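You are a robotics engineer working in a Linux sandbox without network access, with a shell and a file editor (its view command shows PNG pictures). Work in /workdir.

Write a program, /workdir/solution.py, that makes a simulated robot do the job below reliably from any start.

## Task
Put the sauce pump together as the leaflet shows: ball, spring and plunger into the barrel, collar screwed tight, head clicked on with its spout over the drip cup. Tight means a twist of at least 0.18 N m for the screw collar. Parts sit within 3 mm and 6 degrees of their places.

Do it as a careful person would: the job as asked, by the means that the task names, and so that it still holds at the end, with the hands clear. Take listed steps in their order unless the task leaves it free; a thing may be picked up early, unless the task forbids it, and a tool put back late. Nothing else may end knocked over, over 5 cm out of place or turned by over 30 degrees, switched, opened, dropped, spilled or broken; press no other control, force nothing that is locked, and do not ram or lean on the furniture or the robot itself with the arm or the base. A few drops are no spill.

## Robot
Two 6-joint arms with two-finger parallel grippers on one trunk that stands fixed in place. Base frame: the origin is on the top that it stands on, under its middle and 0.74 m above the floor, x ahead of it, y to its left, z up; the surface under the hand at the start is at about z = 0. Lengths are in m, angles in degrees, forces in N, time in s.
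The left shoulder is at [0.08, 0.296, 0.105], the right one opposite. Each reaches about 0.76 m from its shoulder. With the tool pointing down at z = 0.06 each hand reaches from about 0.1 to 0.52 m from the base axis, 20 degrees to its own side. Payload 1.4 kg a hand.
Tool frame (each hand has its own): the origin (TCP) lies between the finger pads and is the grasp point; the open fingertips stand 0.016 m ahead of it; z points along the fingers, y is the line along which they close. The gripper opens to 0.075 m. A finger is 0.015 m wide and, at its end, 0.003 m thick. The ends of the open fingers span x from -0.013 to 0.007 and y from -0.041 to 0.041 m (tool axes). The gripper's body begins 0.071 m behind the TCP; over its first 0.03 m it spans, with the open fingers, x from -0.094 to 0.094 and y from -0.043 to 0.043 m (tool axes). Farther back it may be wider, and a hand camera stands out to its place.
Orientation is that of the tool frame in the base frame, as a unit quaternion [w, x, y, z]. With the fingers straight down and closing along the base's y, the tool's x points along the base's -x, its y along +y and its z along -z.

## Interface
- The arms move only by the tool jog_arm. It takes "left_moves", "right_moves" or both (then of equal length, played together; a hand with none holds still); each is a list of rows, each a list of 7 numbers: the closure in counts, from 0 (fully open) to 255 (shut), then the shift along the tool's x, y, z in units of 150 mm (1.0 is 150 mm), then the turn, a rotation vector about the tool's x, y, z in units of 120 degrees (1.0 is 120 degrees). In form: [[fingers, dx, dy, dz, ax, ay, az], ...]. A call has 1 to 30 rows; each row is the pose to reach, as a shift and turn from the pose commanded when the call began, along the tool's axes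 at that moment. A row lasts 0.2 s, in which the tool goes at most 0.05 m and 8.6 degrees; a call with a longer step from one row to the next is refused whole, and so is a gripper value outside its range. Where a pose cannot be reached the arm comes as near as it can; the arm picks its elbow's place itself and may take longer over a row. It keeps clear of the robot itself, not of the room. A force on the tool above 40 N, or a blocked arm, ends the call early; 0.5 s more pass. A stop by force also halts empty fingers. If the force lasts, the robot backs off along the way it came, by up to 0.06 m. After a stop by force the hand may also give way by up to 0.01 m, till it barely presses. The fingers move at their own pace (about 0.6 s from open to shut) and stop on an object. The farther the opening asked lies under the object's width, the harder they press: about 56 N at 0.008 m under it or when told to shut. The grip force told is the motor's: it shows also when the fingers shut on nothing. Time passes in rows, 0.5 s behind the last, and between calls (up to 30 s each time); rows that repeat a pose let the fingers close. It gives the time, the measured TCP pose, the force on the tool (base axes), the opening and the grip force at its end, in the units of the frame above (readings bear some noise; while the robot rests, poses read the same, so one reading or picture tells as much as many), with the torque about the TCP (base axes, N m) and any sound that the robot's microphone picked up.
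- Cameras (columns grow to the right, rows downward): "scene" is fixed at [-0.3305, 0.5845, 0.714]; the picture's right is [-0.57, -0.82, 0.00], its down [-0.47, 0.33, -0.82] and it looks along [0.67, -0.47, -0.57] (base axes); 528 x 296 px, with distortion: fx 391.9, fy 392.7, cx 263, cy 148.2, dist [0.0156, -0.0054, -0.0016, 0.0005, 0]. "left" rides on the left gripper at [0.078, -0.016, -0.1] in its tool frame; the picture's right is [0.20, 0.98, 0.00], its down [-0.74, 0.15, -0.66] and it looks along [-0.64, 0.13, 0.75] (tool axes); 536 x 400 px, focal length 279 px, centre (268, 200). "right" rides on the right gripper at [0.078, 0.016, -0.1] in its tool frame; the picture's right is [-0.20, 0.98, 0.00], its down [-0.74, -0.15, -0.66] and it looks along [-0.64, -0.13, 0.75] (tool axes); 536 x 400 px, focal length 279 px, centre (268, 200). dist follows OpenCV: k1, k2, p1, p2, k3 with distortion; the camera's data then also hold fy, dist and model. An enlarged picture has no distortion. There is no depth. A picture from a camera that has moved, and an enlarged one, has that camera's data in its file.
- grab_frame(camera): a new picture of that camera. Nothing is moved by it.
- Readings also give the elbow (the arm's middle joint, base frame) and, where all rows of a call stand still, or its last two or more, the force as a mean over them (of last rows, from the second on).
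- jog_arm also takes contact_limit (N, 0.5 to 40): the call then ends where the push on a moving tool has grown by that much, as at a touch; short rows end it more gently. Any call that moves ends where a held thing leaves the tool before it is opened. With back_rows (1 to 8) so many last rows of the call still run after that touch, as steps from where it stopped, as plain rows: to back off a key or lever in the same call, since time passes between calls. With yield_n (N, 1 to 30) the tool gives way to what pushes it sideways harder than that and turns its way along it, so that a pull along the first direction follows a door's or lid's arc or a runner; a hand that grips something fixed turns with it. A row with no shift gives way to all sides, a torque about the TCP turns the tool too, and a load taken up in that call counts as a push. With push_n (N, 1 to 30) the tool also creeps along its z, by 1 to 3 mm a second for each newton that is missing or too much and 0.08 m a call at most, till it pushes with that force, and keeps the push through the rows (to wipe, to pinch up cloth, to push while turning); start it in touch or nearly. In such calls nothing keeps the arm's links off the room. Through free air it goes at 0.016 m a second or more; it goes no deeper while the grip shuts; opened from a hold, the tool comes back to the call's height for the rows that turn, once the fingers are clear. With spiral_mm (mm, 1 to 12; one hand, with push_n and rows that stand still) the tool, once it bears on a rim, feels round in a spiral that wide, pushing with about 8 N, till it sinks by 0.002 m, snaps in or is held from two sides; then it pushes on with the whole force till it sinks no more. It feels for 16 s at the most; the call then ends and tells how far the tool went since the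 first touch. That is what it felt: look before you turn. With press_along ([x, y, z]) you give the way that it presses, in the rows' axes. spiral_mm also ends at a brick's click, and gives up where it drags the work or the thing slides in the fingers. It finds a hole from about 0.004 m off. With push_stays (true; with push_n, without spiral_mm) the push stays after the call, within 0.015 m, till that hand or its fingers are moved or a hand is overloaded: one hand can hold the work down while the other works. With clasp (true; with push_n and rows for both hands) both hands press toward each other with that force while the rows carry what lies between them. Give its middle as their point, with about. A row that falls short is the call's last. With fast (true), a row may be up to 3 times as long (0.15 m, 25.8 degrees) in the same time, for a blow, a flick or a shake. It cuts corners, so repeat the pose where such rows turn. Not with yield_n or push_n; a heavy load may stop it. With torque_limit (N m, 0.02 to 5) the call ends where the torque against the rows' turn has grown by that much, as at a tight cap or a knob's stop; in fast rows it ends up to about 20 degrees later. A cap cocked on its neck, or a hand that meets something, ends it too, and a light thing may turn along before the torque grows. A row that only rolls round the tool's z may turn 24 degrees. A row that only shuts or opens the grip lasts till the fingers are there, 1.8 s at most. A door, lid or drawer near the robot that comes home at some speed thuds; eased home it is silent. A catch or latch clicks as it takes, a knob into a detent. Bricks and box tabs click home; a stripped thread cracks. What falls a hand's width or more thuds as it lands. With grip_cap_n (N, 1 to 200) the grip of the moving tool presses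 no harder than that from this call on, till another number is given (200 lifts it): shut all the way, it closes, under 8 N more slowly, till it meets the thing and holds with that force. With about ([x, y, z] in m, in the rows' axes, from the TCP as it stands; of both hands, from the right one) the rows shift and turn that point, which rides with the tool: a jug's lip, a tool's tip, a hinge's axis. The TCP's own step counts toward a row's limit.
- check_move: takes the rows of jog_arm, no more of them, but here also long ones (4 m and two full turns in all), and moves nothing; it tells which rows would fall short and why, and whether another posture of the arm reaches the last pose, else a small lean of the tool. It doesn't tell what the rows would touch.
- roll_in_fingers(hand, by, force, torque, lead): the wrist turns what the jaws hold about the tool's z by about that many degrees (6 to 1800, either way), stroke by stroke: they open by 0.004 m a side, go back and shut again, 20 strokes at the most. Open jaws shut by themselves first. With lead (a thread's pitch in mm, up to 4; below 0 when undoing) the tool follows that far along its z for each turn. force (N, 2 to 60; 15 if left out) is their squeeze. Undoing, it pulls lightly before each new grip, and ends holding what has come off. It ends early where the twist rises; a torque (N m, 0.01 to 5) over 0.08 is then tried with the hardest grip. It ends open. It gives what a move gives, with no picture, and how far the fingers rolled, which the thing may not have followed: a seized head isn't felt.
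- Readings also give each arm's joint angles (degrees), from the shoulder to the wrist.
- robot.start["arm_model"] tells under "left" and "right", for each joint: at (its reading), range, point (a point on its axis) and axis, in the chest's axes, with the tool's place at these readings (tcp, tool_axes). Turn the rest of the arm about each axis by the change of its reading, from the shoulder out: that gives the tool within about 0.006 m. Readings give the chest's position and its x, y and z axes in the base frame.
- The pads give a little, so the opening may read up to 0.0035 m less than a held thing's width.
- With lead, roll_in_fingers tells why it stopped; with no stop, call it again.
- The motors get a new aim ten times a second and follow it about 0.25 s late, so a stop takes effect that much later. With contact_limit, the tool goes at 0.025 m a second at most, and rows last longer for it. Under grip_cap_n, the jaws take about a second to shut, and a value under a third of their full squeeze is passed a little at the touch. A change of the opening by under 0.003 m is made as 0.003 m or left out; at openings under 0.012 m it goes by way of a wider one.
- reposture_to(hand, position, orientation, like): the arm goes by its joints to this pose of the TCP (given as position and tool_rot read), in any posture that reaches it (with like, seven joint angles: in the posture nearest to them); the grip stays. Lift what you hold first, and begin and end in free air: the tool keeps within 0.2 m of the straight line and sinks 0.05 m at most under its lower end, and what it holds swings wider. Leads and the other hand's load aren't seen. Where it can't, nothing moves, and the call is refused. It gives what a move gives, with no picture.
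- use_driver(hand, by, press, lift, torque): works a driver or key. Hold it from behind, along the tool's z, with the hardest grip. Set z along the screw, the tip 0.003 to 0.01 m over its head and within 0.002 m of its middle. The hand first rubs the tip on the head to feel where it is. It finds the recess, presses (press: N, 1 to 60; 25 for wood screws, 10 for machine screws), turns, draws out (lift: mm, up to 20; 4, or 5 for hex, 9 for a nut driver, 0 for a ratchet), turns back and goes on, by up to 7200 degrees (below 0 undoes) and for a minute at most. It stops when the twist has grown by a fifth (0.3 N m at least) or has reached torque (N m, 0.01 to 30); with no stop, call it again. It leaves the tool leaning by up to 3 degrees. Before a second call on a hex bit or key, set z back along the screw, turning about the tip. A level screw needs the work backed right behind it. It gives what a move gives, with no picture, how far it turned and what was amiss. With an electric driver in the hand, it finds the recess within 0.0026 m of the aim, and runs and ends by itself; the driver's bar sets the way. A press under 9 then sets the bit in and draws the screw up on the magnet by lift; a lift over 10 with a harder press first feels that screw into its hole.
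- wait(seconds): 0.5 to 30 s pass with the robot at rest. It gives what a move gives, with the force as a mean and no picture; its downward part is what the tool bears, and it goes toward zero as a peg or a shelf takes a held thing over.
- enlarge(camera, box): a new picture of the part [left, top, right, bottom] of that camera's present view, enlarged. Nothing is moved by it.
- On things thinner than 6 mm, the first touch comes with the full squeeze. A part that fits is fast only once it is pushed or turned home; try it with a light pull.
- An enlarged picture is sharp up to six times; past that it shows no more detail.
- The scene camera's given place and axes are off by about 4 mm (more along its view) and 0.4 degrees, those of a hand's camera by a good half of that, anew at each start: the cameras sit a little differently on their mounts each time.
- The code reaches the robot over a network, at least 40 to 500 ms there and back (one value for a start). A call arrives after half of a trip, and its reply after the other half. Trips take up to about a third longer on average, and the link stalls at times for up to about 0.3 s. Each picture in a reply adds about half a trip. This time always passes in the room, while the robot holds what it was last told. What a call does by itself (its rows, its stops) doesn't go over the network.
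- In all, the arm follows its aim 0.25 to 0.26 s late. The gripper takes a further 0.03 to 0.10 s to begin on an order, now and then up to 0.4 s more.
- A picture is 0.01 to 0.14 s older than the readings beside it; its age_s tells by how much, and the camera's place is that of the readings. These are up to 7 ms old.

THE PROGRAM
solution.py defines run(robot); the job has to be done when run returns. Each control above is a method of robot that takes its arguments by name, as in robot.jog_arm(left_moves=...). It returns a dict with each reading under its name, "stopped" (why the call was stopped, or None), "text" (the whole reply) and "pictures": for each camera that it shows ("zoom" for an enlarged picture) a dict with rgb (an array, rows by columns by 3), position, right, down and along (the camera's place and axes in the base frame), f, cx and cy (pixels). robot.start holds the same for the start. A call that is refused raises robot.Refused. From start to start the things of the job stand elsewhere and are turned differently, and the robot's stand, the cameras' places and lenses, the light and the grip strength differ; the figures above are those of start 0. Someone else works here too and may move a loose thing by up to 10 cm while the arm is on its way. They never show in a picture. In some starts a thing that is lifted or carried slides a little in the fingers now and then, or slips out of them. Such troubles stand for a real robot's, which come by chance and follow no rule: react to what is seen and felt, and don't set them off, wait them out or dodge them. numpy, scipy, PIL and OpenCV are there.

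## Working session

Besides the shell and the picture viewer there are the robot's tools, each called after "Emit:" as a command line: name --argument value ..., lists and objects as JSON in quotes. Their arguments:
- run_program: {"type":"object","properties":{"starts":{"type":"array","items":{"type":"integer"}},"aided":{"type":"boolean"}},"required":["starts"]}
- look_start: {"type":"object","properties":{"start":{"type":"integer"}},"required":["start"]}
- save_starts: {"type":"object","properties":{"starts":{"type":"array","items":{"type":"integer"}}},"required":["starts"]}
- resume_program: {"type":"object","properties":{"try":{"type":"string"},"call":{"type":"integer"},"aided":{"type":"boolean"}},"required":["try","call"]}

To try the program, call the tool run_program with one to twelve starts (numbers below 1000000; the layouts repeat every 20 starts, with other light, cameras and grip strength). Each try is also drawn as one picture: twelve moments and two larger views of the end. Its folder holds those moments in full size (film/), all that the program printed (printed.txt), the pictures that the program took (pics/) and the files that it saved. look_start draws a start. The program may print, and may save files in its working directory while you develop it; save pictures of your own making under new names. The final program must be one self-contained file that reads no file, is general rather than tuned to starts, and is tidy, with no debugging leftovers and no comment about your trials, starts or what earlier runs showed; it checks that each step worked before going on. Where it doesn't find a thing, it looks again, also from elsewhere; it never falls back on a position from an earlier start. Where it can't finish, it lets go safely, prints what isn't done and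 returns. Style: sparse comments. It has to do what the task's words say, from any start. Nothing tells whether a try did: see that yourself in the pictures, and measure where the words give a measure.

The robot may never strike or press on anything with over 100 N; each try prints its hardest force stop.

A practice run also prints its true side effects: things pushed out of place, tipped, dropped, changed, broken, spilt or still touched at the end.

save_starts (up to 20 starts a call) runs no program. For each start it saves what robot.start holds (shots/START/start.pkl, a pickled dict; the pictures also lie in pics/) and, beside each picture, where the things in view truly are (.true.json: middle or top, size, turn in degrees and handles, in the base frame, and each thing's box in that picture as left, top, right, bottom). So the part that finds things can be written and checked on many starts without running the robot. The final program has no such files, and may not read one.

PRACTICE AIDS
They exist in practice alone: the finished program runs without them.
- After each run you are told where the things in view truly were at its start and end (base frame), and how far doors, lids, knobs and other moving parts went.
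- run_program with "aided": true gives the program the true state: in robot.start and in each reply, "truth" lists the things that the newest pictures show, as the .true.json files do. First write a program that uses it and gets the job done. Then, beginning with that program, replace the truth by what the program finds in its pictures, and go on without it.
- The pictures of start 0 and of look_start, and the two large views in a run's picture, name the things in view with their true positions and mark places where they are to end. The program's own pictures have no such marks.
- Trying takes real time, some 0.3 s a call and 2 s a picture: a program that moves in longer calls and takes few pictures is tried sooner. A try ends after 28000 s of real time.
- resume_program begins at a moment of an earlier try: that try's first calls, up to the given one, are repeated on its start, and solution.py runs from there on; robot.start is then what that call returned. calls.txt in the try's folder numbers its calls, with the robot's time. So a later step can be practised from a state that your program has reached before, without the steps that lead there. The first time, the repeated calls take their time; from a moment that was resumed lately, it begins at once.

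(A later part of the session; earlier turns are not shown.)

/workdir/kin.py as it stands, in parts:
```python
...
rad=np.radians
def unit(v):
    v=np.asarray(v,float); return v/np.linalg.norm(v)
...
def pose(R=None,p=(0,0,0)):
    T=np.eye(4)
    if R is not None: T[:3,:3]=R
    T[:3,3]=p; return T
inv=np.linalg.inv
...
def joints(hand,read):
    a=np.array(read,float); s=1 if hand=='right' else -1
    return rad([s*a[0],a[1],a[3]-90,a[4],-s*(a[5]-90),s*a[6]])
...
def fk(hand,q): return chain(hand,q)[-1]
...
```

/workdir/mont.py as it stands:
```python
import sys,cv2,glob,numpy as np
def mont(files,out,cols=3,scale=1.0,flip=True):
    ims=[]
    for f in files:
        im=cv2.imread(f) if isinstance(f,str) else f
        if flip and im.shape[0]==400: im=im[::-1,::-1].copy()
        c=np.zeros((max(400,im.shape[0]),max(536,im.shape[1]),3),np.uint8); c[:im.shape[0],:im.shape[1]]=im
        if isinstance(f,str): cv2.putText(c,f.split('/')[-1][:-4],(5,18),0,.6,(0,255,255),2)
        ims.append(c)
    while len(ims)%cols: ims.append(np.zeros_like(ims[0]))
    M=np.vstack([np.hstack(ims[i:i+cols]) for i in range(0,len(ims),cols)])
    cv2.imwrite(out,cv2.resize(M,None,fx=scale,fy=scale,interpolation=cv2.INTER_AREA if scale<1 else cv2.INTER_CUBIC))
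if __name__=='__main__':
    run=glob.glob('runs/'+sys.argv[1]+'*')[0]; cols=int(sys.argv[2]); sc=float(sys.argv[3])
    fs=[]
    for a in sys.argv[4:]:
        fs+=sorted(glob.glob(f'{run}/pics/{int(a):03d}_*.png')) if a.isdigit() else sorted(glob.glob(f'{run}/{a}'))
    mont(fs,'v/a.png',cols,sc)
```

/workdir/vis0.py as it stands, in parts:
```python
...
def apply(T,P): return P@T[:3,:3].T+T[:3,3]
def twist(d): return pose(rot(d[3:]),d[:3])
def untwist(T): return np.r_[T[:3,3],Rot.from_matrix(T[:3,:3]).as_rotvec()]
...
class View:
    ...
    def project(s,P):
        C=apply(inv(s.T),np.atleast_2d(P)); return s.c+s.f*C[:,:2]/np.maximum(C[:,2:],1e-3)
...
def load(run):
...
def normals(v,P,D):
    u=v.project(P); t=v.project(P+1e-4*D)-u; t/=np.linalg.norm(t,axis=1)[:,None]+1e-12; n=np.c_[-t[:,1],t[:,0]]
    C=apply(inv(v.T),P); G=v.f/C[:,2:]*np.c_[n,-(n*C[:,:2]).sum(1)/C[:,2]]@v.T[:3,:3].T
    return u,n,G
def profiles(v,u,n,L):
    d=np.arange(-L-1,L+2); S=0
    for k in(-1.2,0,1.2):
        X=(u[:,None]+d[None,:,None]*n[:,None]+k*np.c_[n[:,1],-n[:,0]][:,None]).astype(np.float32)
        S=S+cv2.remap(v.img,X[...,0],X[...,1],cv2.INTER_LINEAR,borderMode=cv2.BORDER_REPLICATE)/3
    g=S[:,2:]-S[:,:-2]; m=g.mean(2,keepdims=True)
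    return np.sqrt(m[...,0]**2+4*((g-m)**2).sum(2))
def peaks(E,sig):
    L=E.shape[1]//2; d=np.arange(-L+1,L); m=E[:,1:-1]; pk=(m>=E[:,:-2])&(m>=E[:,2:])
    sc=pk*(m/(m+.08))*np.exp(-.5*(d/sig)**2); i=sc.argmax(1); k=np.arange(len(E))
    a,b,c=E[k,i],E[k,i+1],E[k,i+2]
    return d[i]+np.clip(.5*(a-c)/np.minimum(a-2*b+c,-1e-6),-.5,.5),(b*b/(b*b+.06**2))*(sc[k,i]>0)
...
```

Emit:
run_program --starts '[13]' --aided true

```text
start 13: the program ran to its end; ended at 70 s after 92 calls; force stops 0; side effects: none; picture: runs/005_start13/film.png
truly, at the start (base frame, m): sauce pump jar middle [0.308, 0.053, 0.054], turned -89.0 degrees; square pump lid middle [0.225, 0.214, 0.026], turned 46.0 degrees; pump barrel middle [0.377, 0.202, 0.071], turned -89.0 degrees; valve ball middle [0.395, -0.14, 0.027], turned -90.0 degrees; pump spring middle [0.295, -0.132, 0.039], turned -116.0 degrees; pump plunger middle [0.375, 0.286, 0.078], turned -89.0 degrees; portion ring middle [0.437, -0.137, 0.012], turned -93.0 degrees; drip cup middle [0.243, -0.1, 0.024], turned -90.0 degrees; screw collar middle [0.406, -0.234, 0.025], turned 48.0 degrees; spout head middle [0.29, -0.185, 0.022], turned -90.0 degrees; left pump board middle [0.316, 0.242, 0.02], turned -89.0 degrees; sauce pump leaflet middle [0.581, 0.319, 0.133], turned -94.0 degrees; right pump board middle [0.315, -0.14, 0.016], turned -90.0 degrees; napkin middle [0.399, -0.529, 0.021], its own corners [[0.52, -0.515, 0.001], [0.462, -0.596, 0.001], [0.266, -0.547, 0.001], [0.421, -0.435, 0.015]], 26% lying open
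truly, at the end (base frame, m): sauce pump jar middle [0.308, 0.053, 0.054], turned -89.0 degrees; square pump lid middle [0.225, 0.214, 0.026], turned 46.0 degrees; pump barrel middle [0.377, 0.202, 0.071], turned -89.0 degrees; valve ball middle [0.395, -0.14, 0.027], turned -90.0 degrees; pump spring middle [0.295, -0.132, 0.039], turned -116.0 degrees; pump plunger middle [0.375, 0.286, 0.078], turned -89.0 degrees; portion ring middle [0.437, -0.137, 0.012], turned -93.0 degrees; drip cup middle [0.243, -0.1, 0.024], turned -90.0 degrees; screw collar middle [0.406, -0.234, 0.025], turned 48.0 degrees; right pump board middle [0.315, -0.14, 0.016], turned -90.0 degrees; left pump board middle [0.316, 0.242, 0.02], turned -89.0 degrees; sauce pump leaflet middle [0.581, 0.319, 0.133], turned -94.0 degrees
right (0.4, -0.33, 0.12) 0 0 margin 7.9
   None [ 0.2  0.5 -1.1  0.1 -0.1 -0.1] [2.7 1.  1.2] [0.   0.03 0.  ]
0 0.075
85 0.0501
170 0.0249
255 0.0
left (0.35, 0.295, 0.19) 0 20 margin 17.5
   None [ 0.2  0.2  0.6 -0.3  0.2 -0.2] [1.5 1.2 0.7] [-0.04 -0.01 -0.02]
left (0.25, 0.3, 0.25) -30 30 margin 2.9
   None [-1.6  0.4  2.2  0.1 -0.5 -0.2] [ 0.4 -0.9 -1.3] [ 0.   -0.06  0.05]
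left (0.25, 0.15, 0.28) -70 45 margin 12.6
   None [-0.1  0.2 -0.4 -0.2  0.3 -0.3] [-0.8  0.9 -1.5] [ 0.   -0.01  0.05]
right (0.3, -0.3, 0.2) 0 20 margin 13.5
   None [ 0.4 -1.1  1.4 -0.1 -0.7  0.1] [1.  0.  0.9] [0.03 0.   0.04]
right (0.36, -0.1, 0.24) 0 30 margin 10.7
   None [ 0.  -0.3 -0.3 -0.3  0.1 -0.3] [0.4 0.6 1.3] [-0.04  0.04 -0.04]
right (0.3, -0.1, 0.24) 70 40 margin 23.6
   None [-0.2  0.8 -0.8 -0.5  0.1 -0. ] [1.5 1.1 1.8] [-0.02  0.02 -0.04]
right (0.25, -0.3, 0.2) 0 20 margin 10.0
   None [-1.  -1.3  0.3  0.1  0.3 -0.5] [-0.5 -0.2 -0.6] [ 0.02 -0.01  0.08]
left (0.2, 0.2, 0.2) -40 30 margin 15.3
   None [ 0.8 -0.3  0.6 -0.2 -0.4 -0.2] [ 0.2 -0.9  2.6] [ 0.01 -0.02 -0.01]
left (0.25, 0.12, 0.19) -50 10 margin 6.7
   None [ 0.  -0.9  0.2 -0.1  0.2  0.1] [-1.3  1.  -0.8] [-0.05  0.01  0.02]
left (0.33, 0.22, 0.175) -15 10 margin 10.1
   None [ 0.1 -1.1  0.2  0.2 -0.1 -0.2] [-1.2  0.8 -1.3] [ 0.    0.06 -0.02]
left (0.25, 0.4, 0.2) 10 25 margin 15.0
   None [ 1.2  0.7  0.4  0.  -0.4  0.1] [ 0.8 -1.4  1.1] [ 0.02 -0.01  0.04]
left (0.2, 0.42, 0.14) -60 20 margin 0.1
   None [ 0.   0.1 -1.6  0.1  0.1 -0.2] [-0.9 -0.1  0.6] [ 0.01 -0.03 -0.03]
left (0.2, 0.42, 0.12) -60 20 margin 4.6
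   None [ 0.2  0.5  0.  -0.   0.2 -0.2] [-0.8  0.7  1. ] [-0.02  0.03 -0.06]
left (0.3, 0.42, 0.12) -30 30 margin 27.0
   None [ 0.7  0.4 -0.3  0.2 -0.2  0.2] [-3.  -1.3 -1.9] [ 0.05  0.01 -0.01]
right (0.25, -0.3, 0.1) 55 25 margin 24.0
   None [-2.4 -0.5 -2.5  0.1  1.  -0.1] [-1.   0.3 -0.7] [-0.05  0.04 -0.01]
right (0.33, -0.27, 0.07) 75 25 margin 31.5
   None [ 2.8  0.6 -0.2  0.2 -0.3  0.3] [-2.2 -1.1 -1.5] [-0.01  0.01  0.01]
right (0.3, -0.2, 0.15) 45 0 margin 6.5
   None [ 0.6  0.   0.6 -0.3  0.   0. ] [-1.8 -2.3 -2.1] [ 0.03 -0.03  0.06]
right (0.28, -0.06, 0.17) 60 10 margin 9.6
   None [ 0.8  1.5  0.  -0.  -0.1 -0.1] [-1.8 -2.7 -2.8] [-0.02  0.02  0.04]
```

```bash
cd /workdir; ls runs/005_start13/pics/*.png | xargs -n1 basename | sed 's/.png//' | tr '\n' ' '; python3 mont.py 005 6 0.6 'pics/*zoom.png'
```

```text
000_left 000_right 000_scene 004_right 005_zoom 006_zoom 009_right 011_right 012_zoom 013_zoom 015_right 024_left 030_left 031_zoom 032_scene 033_zoom 036_left 037_zoom 043_left 044_zoom 045_zoom 049_left 050_zoom 051_zoom 054_left 055_zoom 056_zoom 057_zoom 066_left 067_zoom 068_zoom 071_left 072_zoom 073_zoom 077_right 078_zoom 079_zoom 080_zoom 081_zoom 082_zoom 085_right 086_zoom 087_zoom 089_zoom 090_zoom 091_zoom 092_zoom 095_right 096_zoom 097_zoom 101_right 102_zoom 103_zoom 
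```

View /workdir/v/a.png

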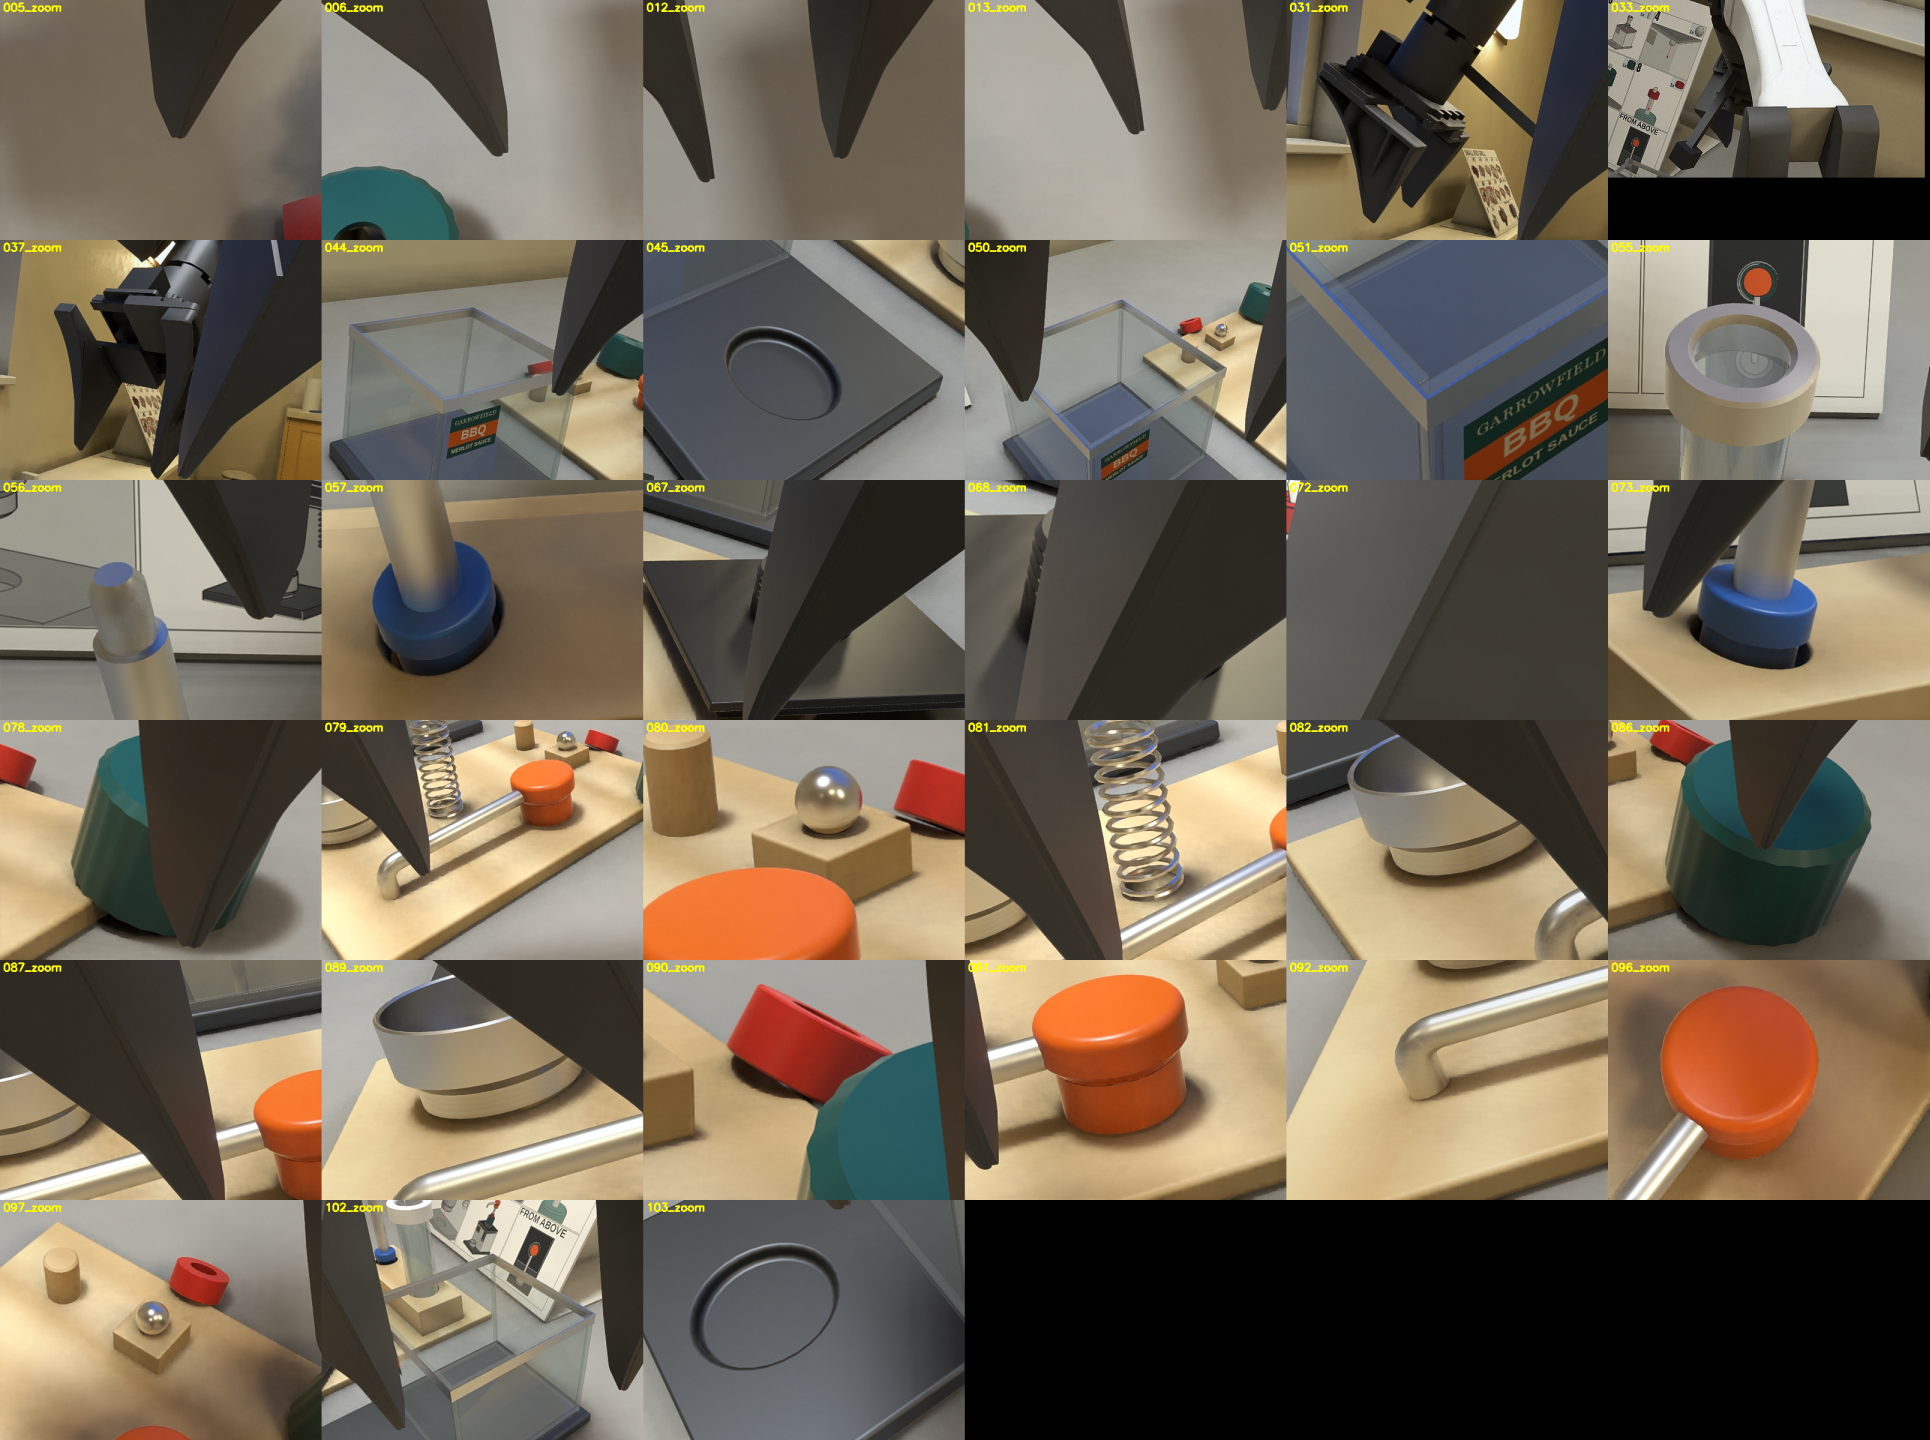

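```bash
cd /workdir; cat > t7.py <<'E'
from vis0 import *
V,log=load(5)
ims=[]
for k in (4,11):
    im=V[k].rgb[::-1,::-1,::-1][:280].astype(float); im=(255*(im/255)**.55).astype(np.uint8)
    im=cv2.resize(im,None,fx=3,fy=3,interpolation=cv2.INTER_CUBIC)
    for x in range(0,536,20):
        for y in range(0,280,20): cv2.circle(im,(x*3+1,y*3+1),2 if x%100 or y%100 else 4,(0,0,255),-1)
    ims.append(im[:,:1500] if k==4 else im[:,330:1290])
cv2.imwrite('v/a.png',ims[0]); 
im=V[31].rgb[::-1,::-1,::-1].astype(float); im=(255*(im/255)**.55).astype(np.uint8)
v=V[31]; a=v.reply; T=fk('right',joints('right',a['right_joint angles']))@twist([.0015,-.0055,-.0008,*rad([1.8,.8,-3])])
Tl=fk('left',joints('left',a['left_joint angles'])); v.T=Tl@twist([.0005,-.0045,-.0013,*rad([1.4,-1.5,1.9])])@inv(Tl)@v.T0
im=cv2.resize(im,None,fx=2.1,fy=2.1,interpolation=cv2.INTER_CUBIC)
for x in range(-100,101,10):
    for z in range(-150,21,10):
        u=(np.array([535,399])-v.project(apply(T,np.array([x,38,z])/1000))[0]+.5)*2.1
        cv2.circle(im,tuple(u.astype(int)),4 if x==0 or z==0 else 2,(0,0,255) if x%50 and z%50 else (0,255,0),-1)
cv2.imwrite('v/b.png',np.hstack([ims[1],im]))
E
python3 t7.py
```

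```text
(no output)
```

View /workdir/v/a.png

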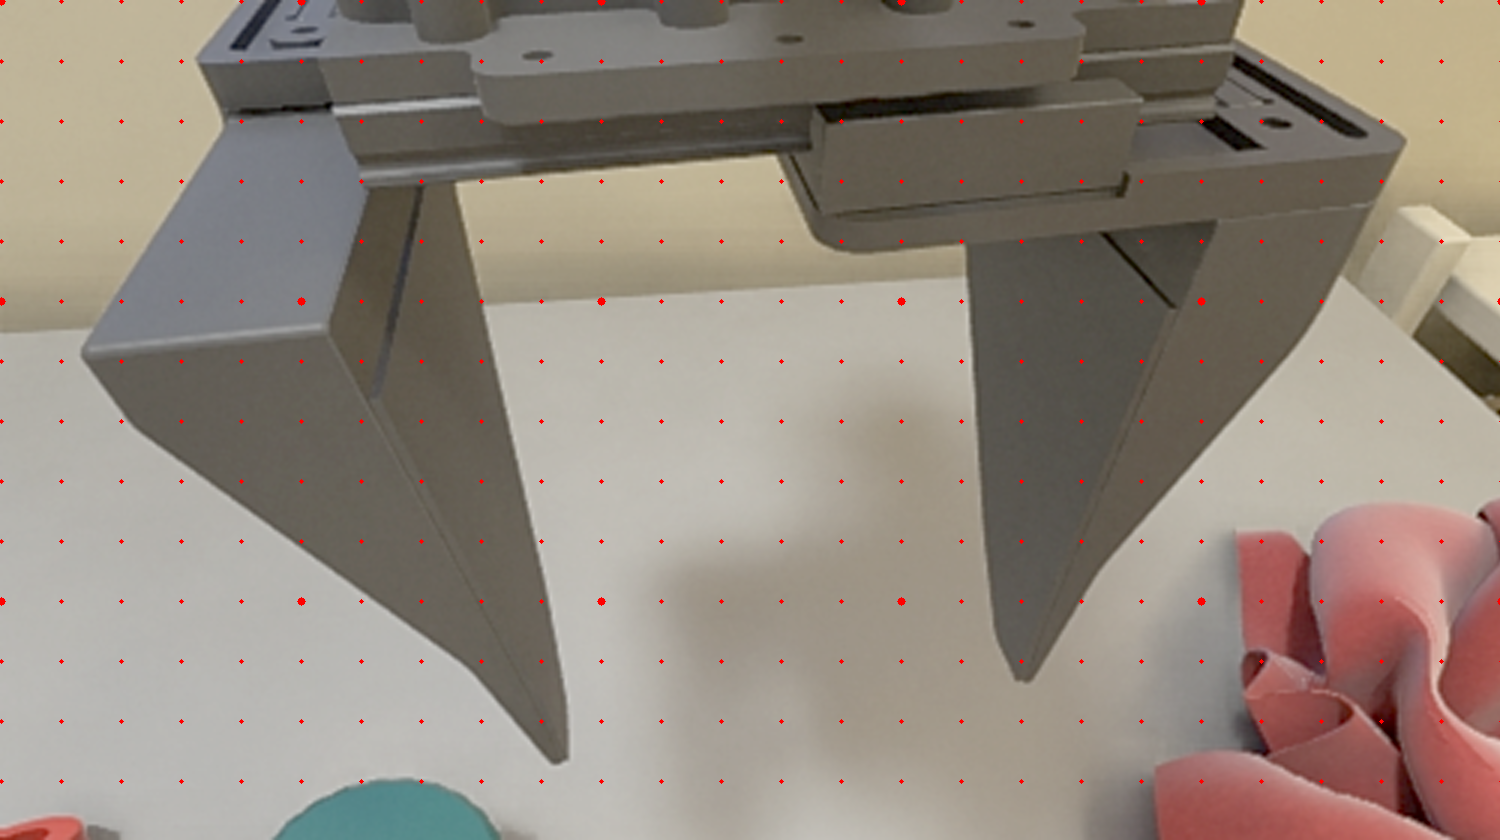

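View /workdir/v/b.png

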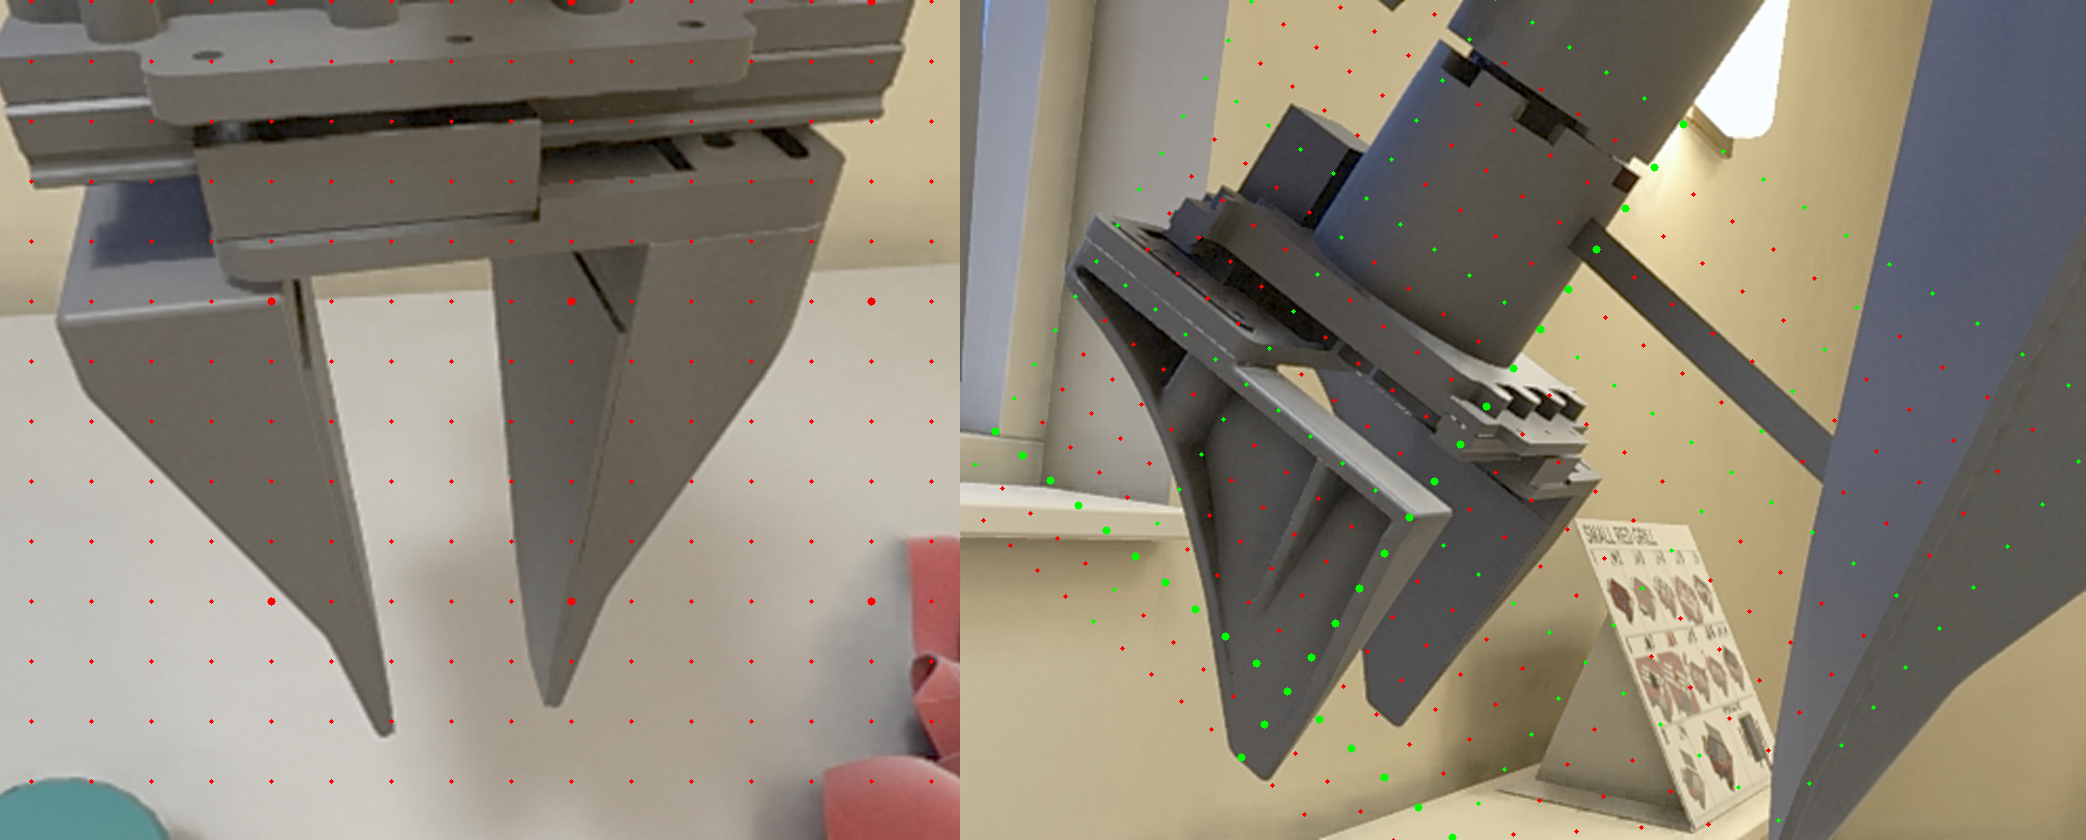

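```bash
cd /workdir; cat > t8.py <<'E'
from vis0 import *
V,log=load(5); v=V[4]; a=v.reply; T=fk('right',joints('right',a['right_joint angles']))
for k in (4,): 
    q=a['right_tool_rot']; T=pose(Rot.from_quat([*q[1:],q[0]]).as_matrix(),a['right_position']); v.T=inv(T)@v.T0
def ray(X,Y): return unit(v.ray((535-(X-1)/3,399-(Y-1)/3)))
c=v.T[:3,3]
def tri(obs):
    A=0;b=0
    for (X,Y),dy,sg in obs:
        d=ray(X,Y)*[1,sg,1]; o=c*[1,sg,1]-[0,dy,0]; M=np.eye(3)-np.outer(d,d); A=A+M; b=b+M@o
    return np.linalg.solve(A,b)*1000
w0,w1=.0375,.01245
P={'B':((83,352),(387,320),(1368,205),(1153,226)),'C':((133,428),(415,393),(1300,340),(1117,345)),'D':((468,665),(658,637),(1097,572),(936,597)),'E':((553,764),(711,736),(1030,682),(888,706)),'F':((569,757),(723,728),(1016,680),(875,704)),'G':((567,710),(720,690),(995,630),(860,658))}
for n,(a,b,c_,d) in P.items(): print(n,tri([(a,w0,1),(b,w1,1)]),tri([(c_,w0,-1),(d,w1,-1)]),tri([(a,w0,1),(b,w1,1),(c_,w0,-1),(d,w1,-1)]))
print('plate corner',tri([((1405,140),w0,-1),((1175,157),w1,-1)]),'slider',tri([((822,250),w0,-1),((560,278),w1,-1)]),tri([((812,110),w0,-1),((525,135),w1,-1)]))
def ony(X,Y,y): d=ray(X,Y); return (c+d*(y-c[1])/d[1])*1000
print('inner face -y:',[ony(*p,-w0) for p in((966,245),(975,430),(985,545),(995,630),(1016,680),(1026,680),(1215,222),(1172,308),(1080,545))])
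def onx(X,Y,x): d=ray(X,Y); return (c+d*(x-c[0])/d[0])*1000
print('rail',[onx(*p,-.002) for p in((360,187),(780,155),(1215,115))])
E
python3 t8.py
```

```text
B [  3.27  26.54 -60.16] [  0.98  24.33 -60.38] [ -2.63  28.43 -57.74]
C [  3.99  26.53 -52.74] [ -2.11  26.95 -43.04] [ -4.89  29.84 -44.06]
D [  4.17   8.74 -11.12] [ 3.41  6.46 -8.91] [-0.37  9.28 -4.95]
E [ 4.2   3.75 16.03] [ 4.21  1.   16.54] [ 0.08  3.88 22.8 ]
F [ 2.15  1.61 17.77] [ 2.83 -0.82 17.36] [-0.93  1.58 22.91]
G [-4.11  1.08 14.72] [-6.91 -1.12 16.24] [-9.8   1.11 21.44]
plate corner [  2.31  23.47 -67.59] slider [  0.94 -35.85 -61.34] [ -2.07 -36.28 -72.75]
inner face -y: [array([-48.79, -37.5 , -34.57]), array([-32.61, -37.5 ,  -8.97]), array([-19.86, -37.5 ,   7.09]), array([ -9.14, -37.5 ,  18.48]), array([  1.72, -37.5 ,  19.23]), array([  4.42, -37.5 ,  15.53]), array([  9.18, -37.5 , -64.47]), array([  7.5 , -37.5 , -54.76]), array([  6.12, -37.5 , -18.54])]
rail [array([ -2.  ,  38.4 , -69.61]), array([ -2.  ,   1.78, -69.31]), array([ -2.  , -41.78, -69.6 ])]
```

```bash
cd /workdir; cat > t9.py <<'E'
from vis0 import *
from scipy.optimize import least_squares
V,log=load(5); views=[]
def prep(v,h,a,g):
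    q=a[h+'_tool_rot']; T=pose(Rot.from_quat([*q[1:],q[0]]).as_matrix(),a[h+'_position']); v.T=inv(T)@v.T0; v.T0=v.T.copy(); v.w=a[h+'_gripper_width']/2; v.g=g; views.append(v)
for k in (4,5,6,9,11,12,13,15): prep(V[k],'right',V[k].reply,0)
g=0
for s in range(20):
    d=pickle.load(open(f'shots/{s}/start.pkl','rb')); g+=1; prep(View(d['pictures']['right'],'right'),'right',d,g)
    g+=1; prep(View(d['pictures']['left'],'left'),'left',d,g)
X0=np.array([(6,25.5,-52),(6,7.5,-11),(6,2.4,16),(2,0,17.5),(-6,0,15.5),(-19,0,1),(-32,0,-16),(-48,0,-38)])/1000
segs=[(0,1),(1,2),(3,4),(4,5),(5,6),(6,7)]; X=X0.copy(); t=np.zeros((g+1,3)); t[0]=[.002,-.0013,0]
for it,L in enumerate([8,8,6,5,4,3,2,2,1.5,1.5]):
    rows=[];R=[];Wt=[]
    for v in views:
        v.T=pose(None,t[v.g])@v.T0
        for sg in(1,-1):
            for a,b in segs:
                n=max(2,int(np.linalg.norm(X[a]-X[b])/.002)); s_=(np.arange(n)+.5)/n; m=np.array([1,sg,1])
                P=(X[a]+np.outer(s_,X[b]-X[a])+[0,v.w,0])*m; D=np.tile(unit(X[b]-X[a])*m,(n,1))
                u,nn,G=normals(v,P,D); ok=(u>4).all(1)&(u<[531,395]).all(1)
                if not ok.any() or (v.w<.02 and a>2) : continue
                z=v.f/279; r,w=peaks(profiles(v,u,nn,int(3*L*z)),L*z); J=np.zeros((n,24+3*(g+1)))
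                J[:,3*a:3*a+3]=G*m*(1-s_)[:,None]; J[:,3*b:3*b+3]=G*m*s_[:,None]; J[:,24+3*v.g:27+3*v.g]=-G
                rows.append(J[ok]); R.append(r[ok]); Wt.append(w[ok])
    J=np.vstack(rows); r=np.concatenate(R); w=np.concatenate(Wt)
    sx=np.full((8,3),.002); sx[3:,1]=1e-5; sig=np.r_[sx.ravel(),np.full(3*g+3,.001)]; cur=np.r_[(X-X0).ravel(),t.ravel()]; d=np.zeros(len(sig))
    for i in range(4):
        ww=w/(1+((r-J@d)/(L/4))**2); d=np.linalg.solve((J.T*ww)@J+np.diag(1/sig**2),(J.T*ww)@r-cur/sig**2)
    X+=d[:24].reshape(8,3); t+=d[24:].reshape(-1,3)
    print(L,np.median(np.abs(r)),(np.abs(r)<.5).mean())
print(X*1000); print(t[:9]*1000); print(t.mean(0)*1000,t.std(0)*1000)
ims=[]
for v in (views[1],views[2],views[0],views[9]):
    im=v.rgb[...,::-1].copy()
    for sg in(1,-1):
        u=v.project((X+[0,v.w,0])*[1,sg,1]); cv2.polylines(im,[(u*8).astype(np.int32)],False,(0,255,0),1,cv2.LINE_AA,3)
    ims.append(im[::-1,::-1][:300])
cv2.imwrite('v/a.png',np.vstack([np.hstack(ims[:2]),np.hstack(ims[2:])]))
E
python3 t9.py
```

```text
8 2.611127555370331 0.12935323383084577
8 0.3179869204759598 0.6419291977914907
6 0.27210794389247894 0.6901591425787593
5 0.24210156500339508 0.7068138195777351
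4 0.22748662531375885 0.71424
3 0.2139865905046463 0.7197503201024328
2 0.20374555885791779 0.7208706786171575
2 0.19747178256511688 0.7203905249679897
1.5 0.19719350337982178 0.7235915492957746
1.5 0.2012801244854927 0.7170294494238156
[[  7.23  23.07 -53.04]
 [  7.44   6.57 -14.07]
 [  7.31   1.22  15.79]
 [  2.11  -0.    14.87]
 [ -4.96  -0.    14.59]
 [-17.4   -0.     0.34]
 [-29.49   0.01 -17.58]
 [-45.38   0.   -39.88]]
[[ 1.52 -1.67 -1.2 ]
 [-2.91 -1.6  -0.88]
 [-0.53 -0.93  0.01]
 [-3.32  0.11  3.67]
 [-0.35 -0.59 -3.04]
 [ 2.67  0.28 -1.63]
 [-2.   -3.05  1.25]
 [-1.33  0.46  1.23]
 [ 0.86  0.1   0.36]]
[-0.07 -0.2   0.07] [1.92 1.36 1.64]
```

View /workdir/v/a.png

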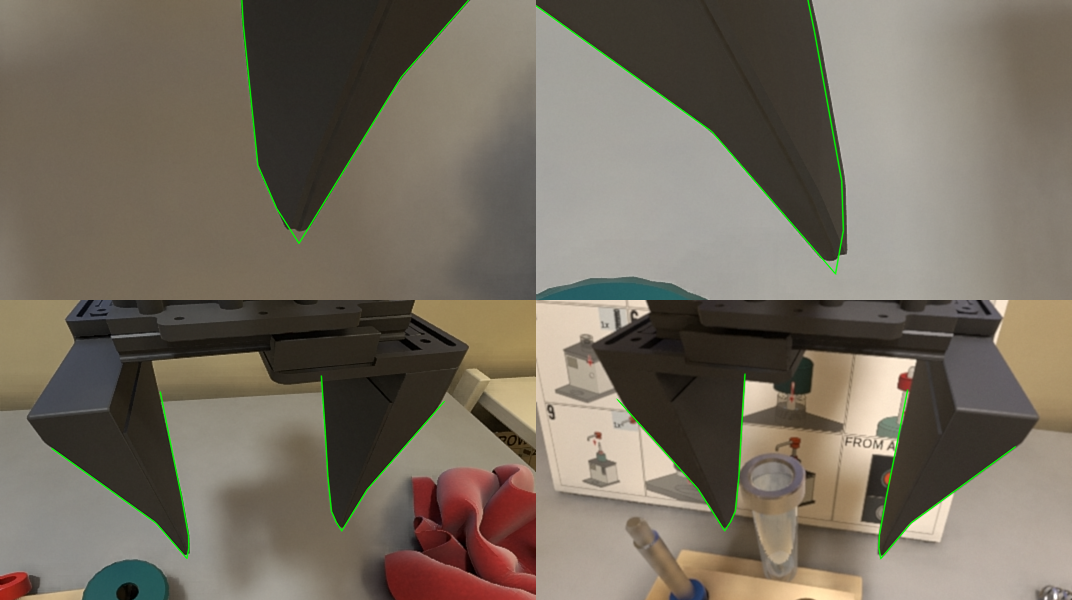

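```bash
cd /workdir; sed -i 's/sx\[3:,1\]=1e-5/sx[3:,1]=6e-4/; s/(6,2.4,16),(2,0,17.5),(-6,0,15.5)/(7,1.8,13),(2,0,14.8),(-5,0,14.5)/; s/np.full(3\*g+3,.001)/np.full(3*g+3,.0005)/' t9.py; python3 t9.py | tail -19 | head -10; cat > t10.py <<'E'
from vis0 import *
V,log=load(5)
for a,b in((43,44),(49,50),(77,79),(95,97),(101,102)):
    A,B=V[a],V[b]; k=B.f/A.f
    M=np.array([[1/k,0,A.c[0]-B.c[0]/k],[0,1/k,A.c[1]-B.c[1]/k]])
    up=cv2.warpAffine(A.rgb.astype(np.float32).mean(2),M,(536,400),flags=cv2.INTER_CUBIC|cv2.WARP_INVERSE_MAP)
    bl=cv2.GaussianBlur(B.rgb.astype(np.float32).mean(2),(0,0),k*.6)
    _,w=cv2.findTransformECC(up,bl,np.eye(2,3,dtype=np.float32),cv2.MOTION_TRANSLATION)
    print(k,w[:,2]/k,(A.T0-B.T0)[:3,3]*1000, np.degrees(untwist(inv(A.T0)@B.T0)[3:]))
E
python3 t10.py
```

```text
1.5 0.20557676255702972 0.6999163179916318
[[  7.69  22.68 -53.2 ]
 [  7.87   6.28 -14.42]
 [  7.81   1.38  12.93]
 [  2.48  -0.41  13.84]
 [ -3.33  -0.73  12.54]
 [-15.76  -0.74  -1.52]
 [-30.01   0.19 -17.67]
 [-47.46   1.26 -37.72]]
[[ 1.52 -1.75 -1.2 ]
3.1499642090193274 [ 0.14 -0.23] [0. 0. 0.] [-0. -0. -0.]
2.4244810307802434 [ 0.08 -0.15] [0. 0. 0.] [ 0. -0. -0.]
2.877952755905512 [-0.06 -0.17] [0. 0. 0.] [-0.  0.  0.]
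4.255547602004295 [ 0.09 -0.19] [0.  0.  0.1] [-0.04  0.01 -0.  ]
2.3954903364352185 [ 0.   -0.14] [ 0.1 -0.1  0. ] [ 0.01  0.   -0.01]
```

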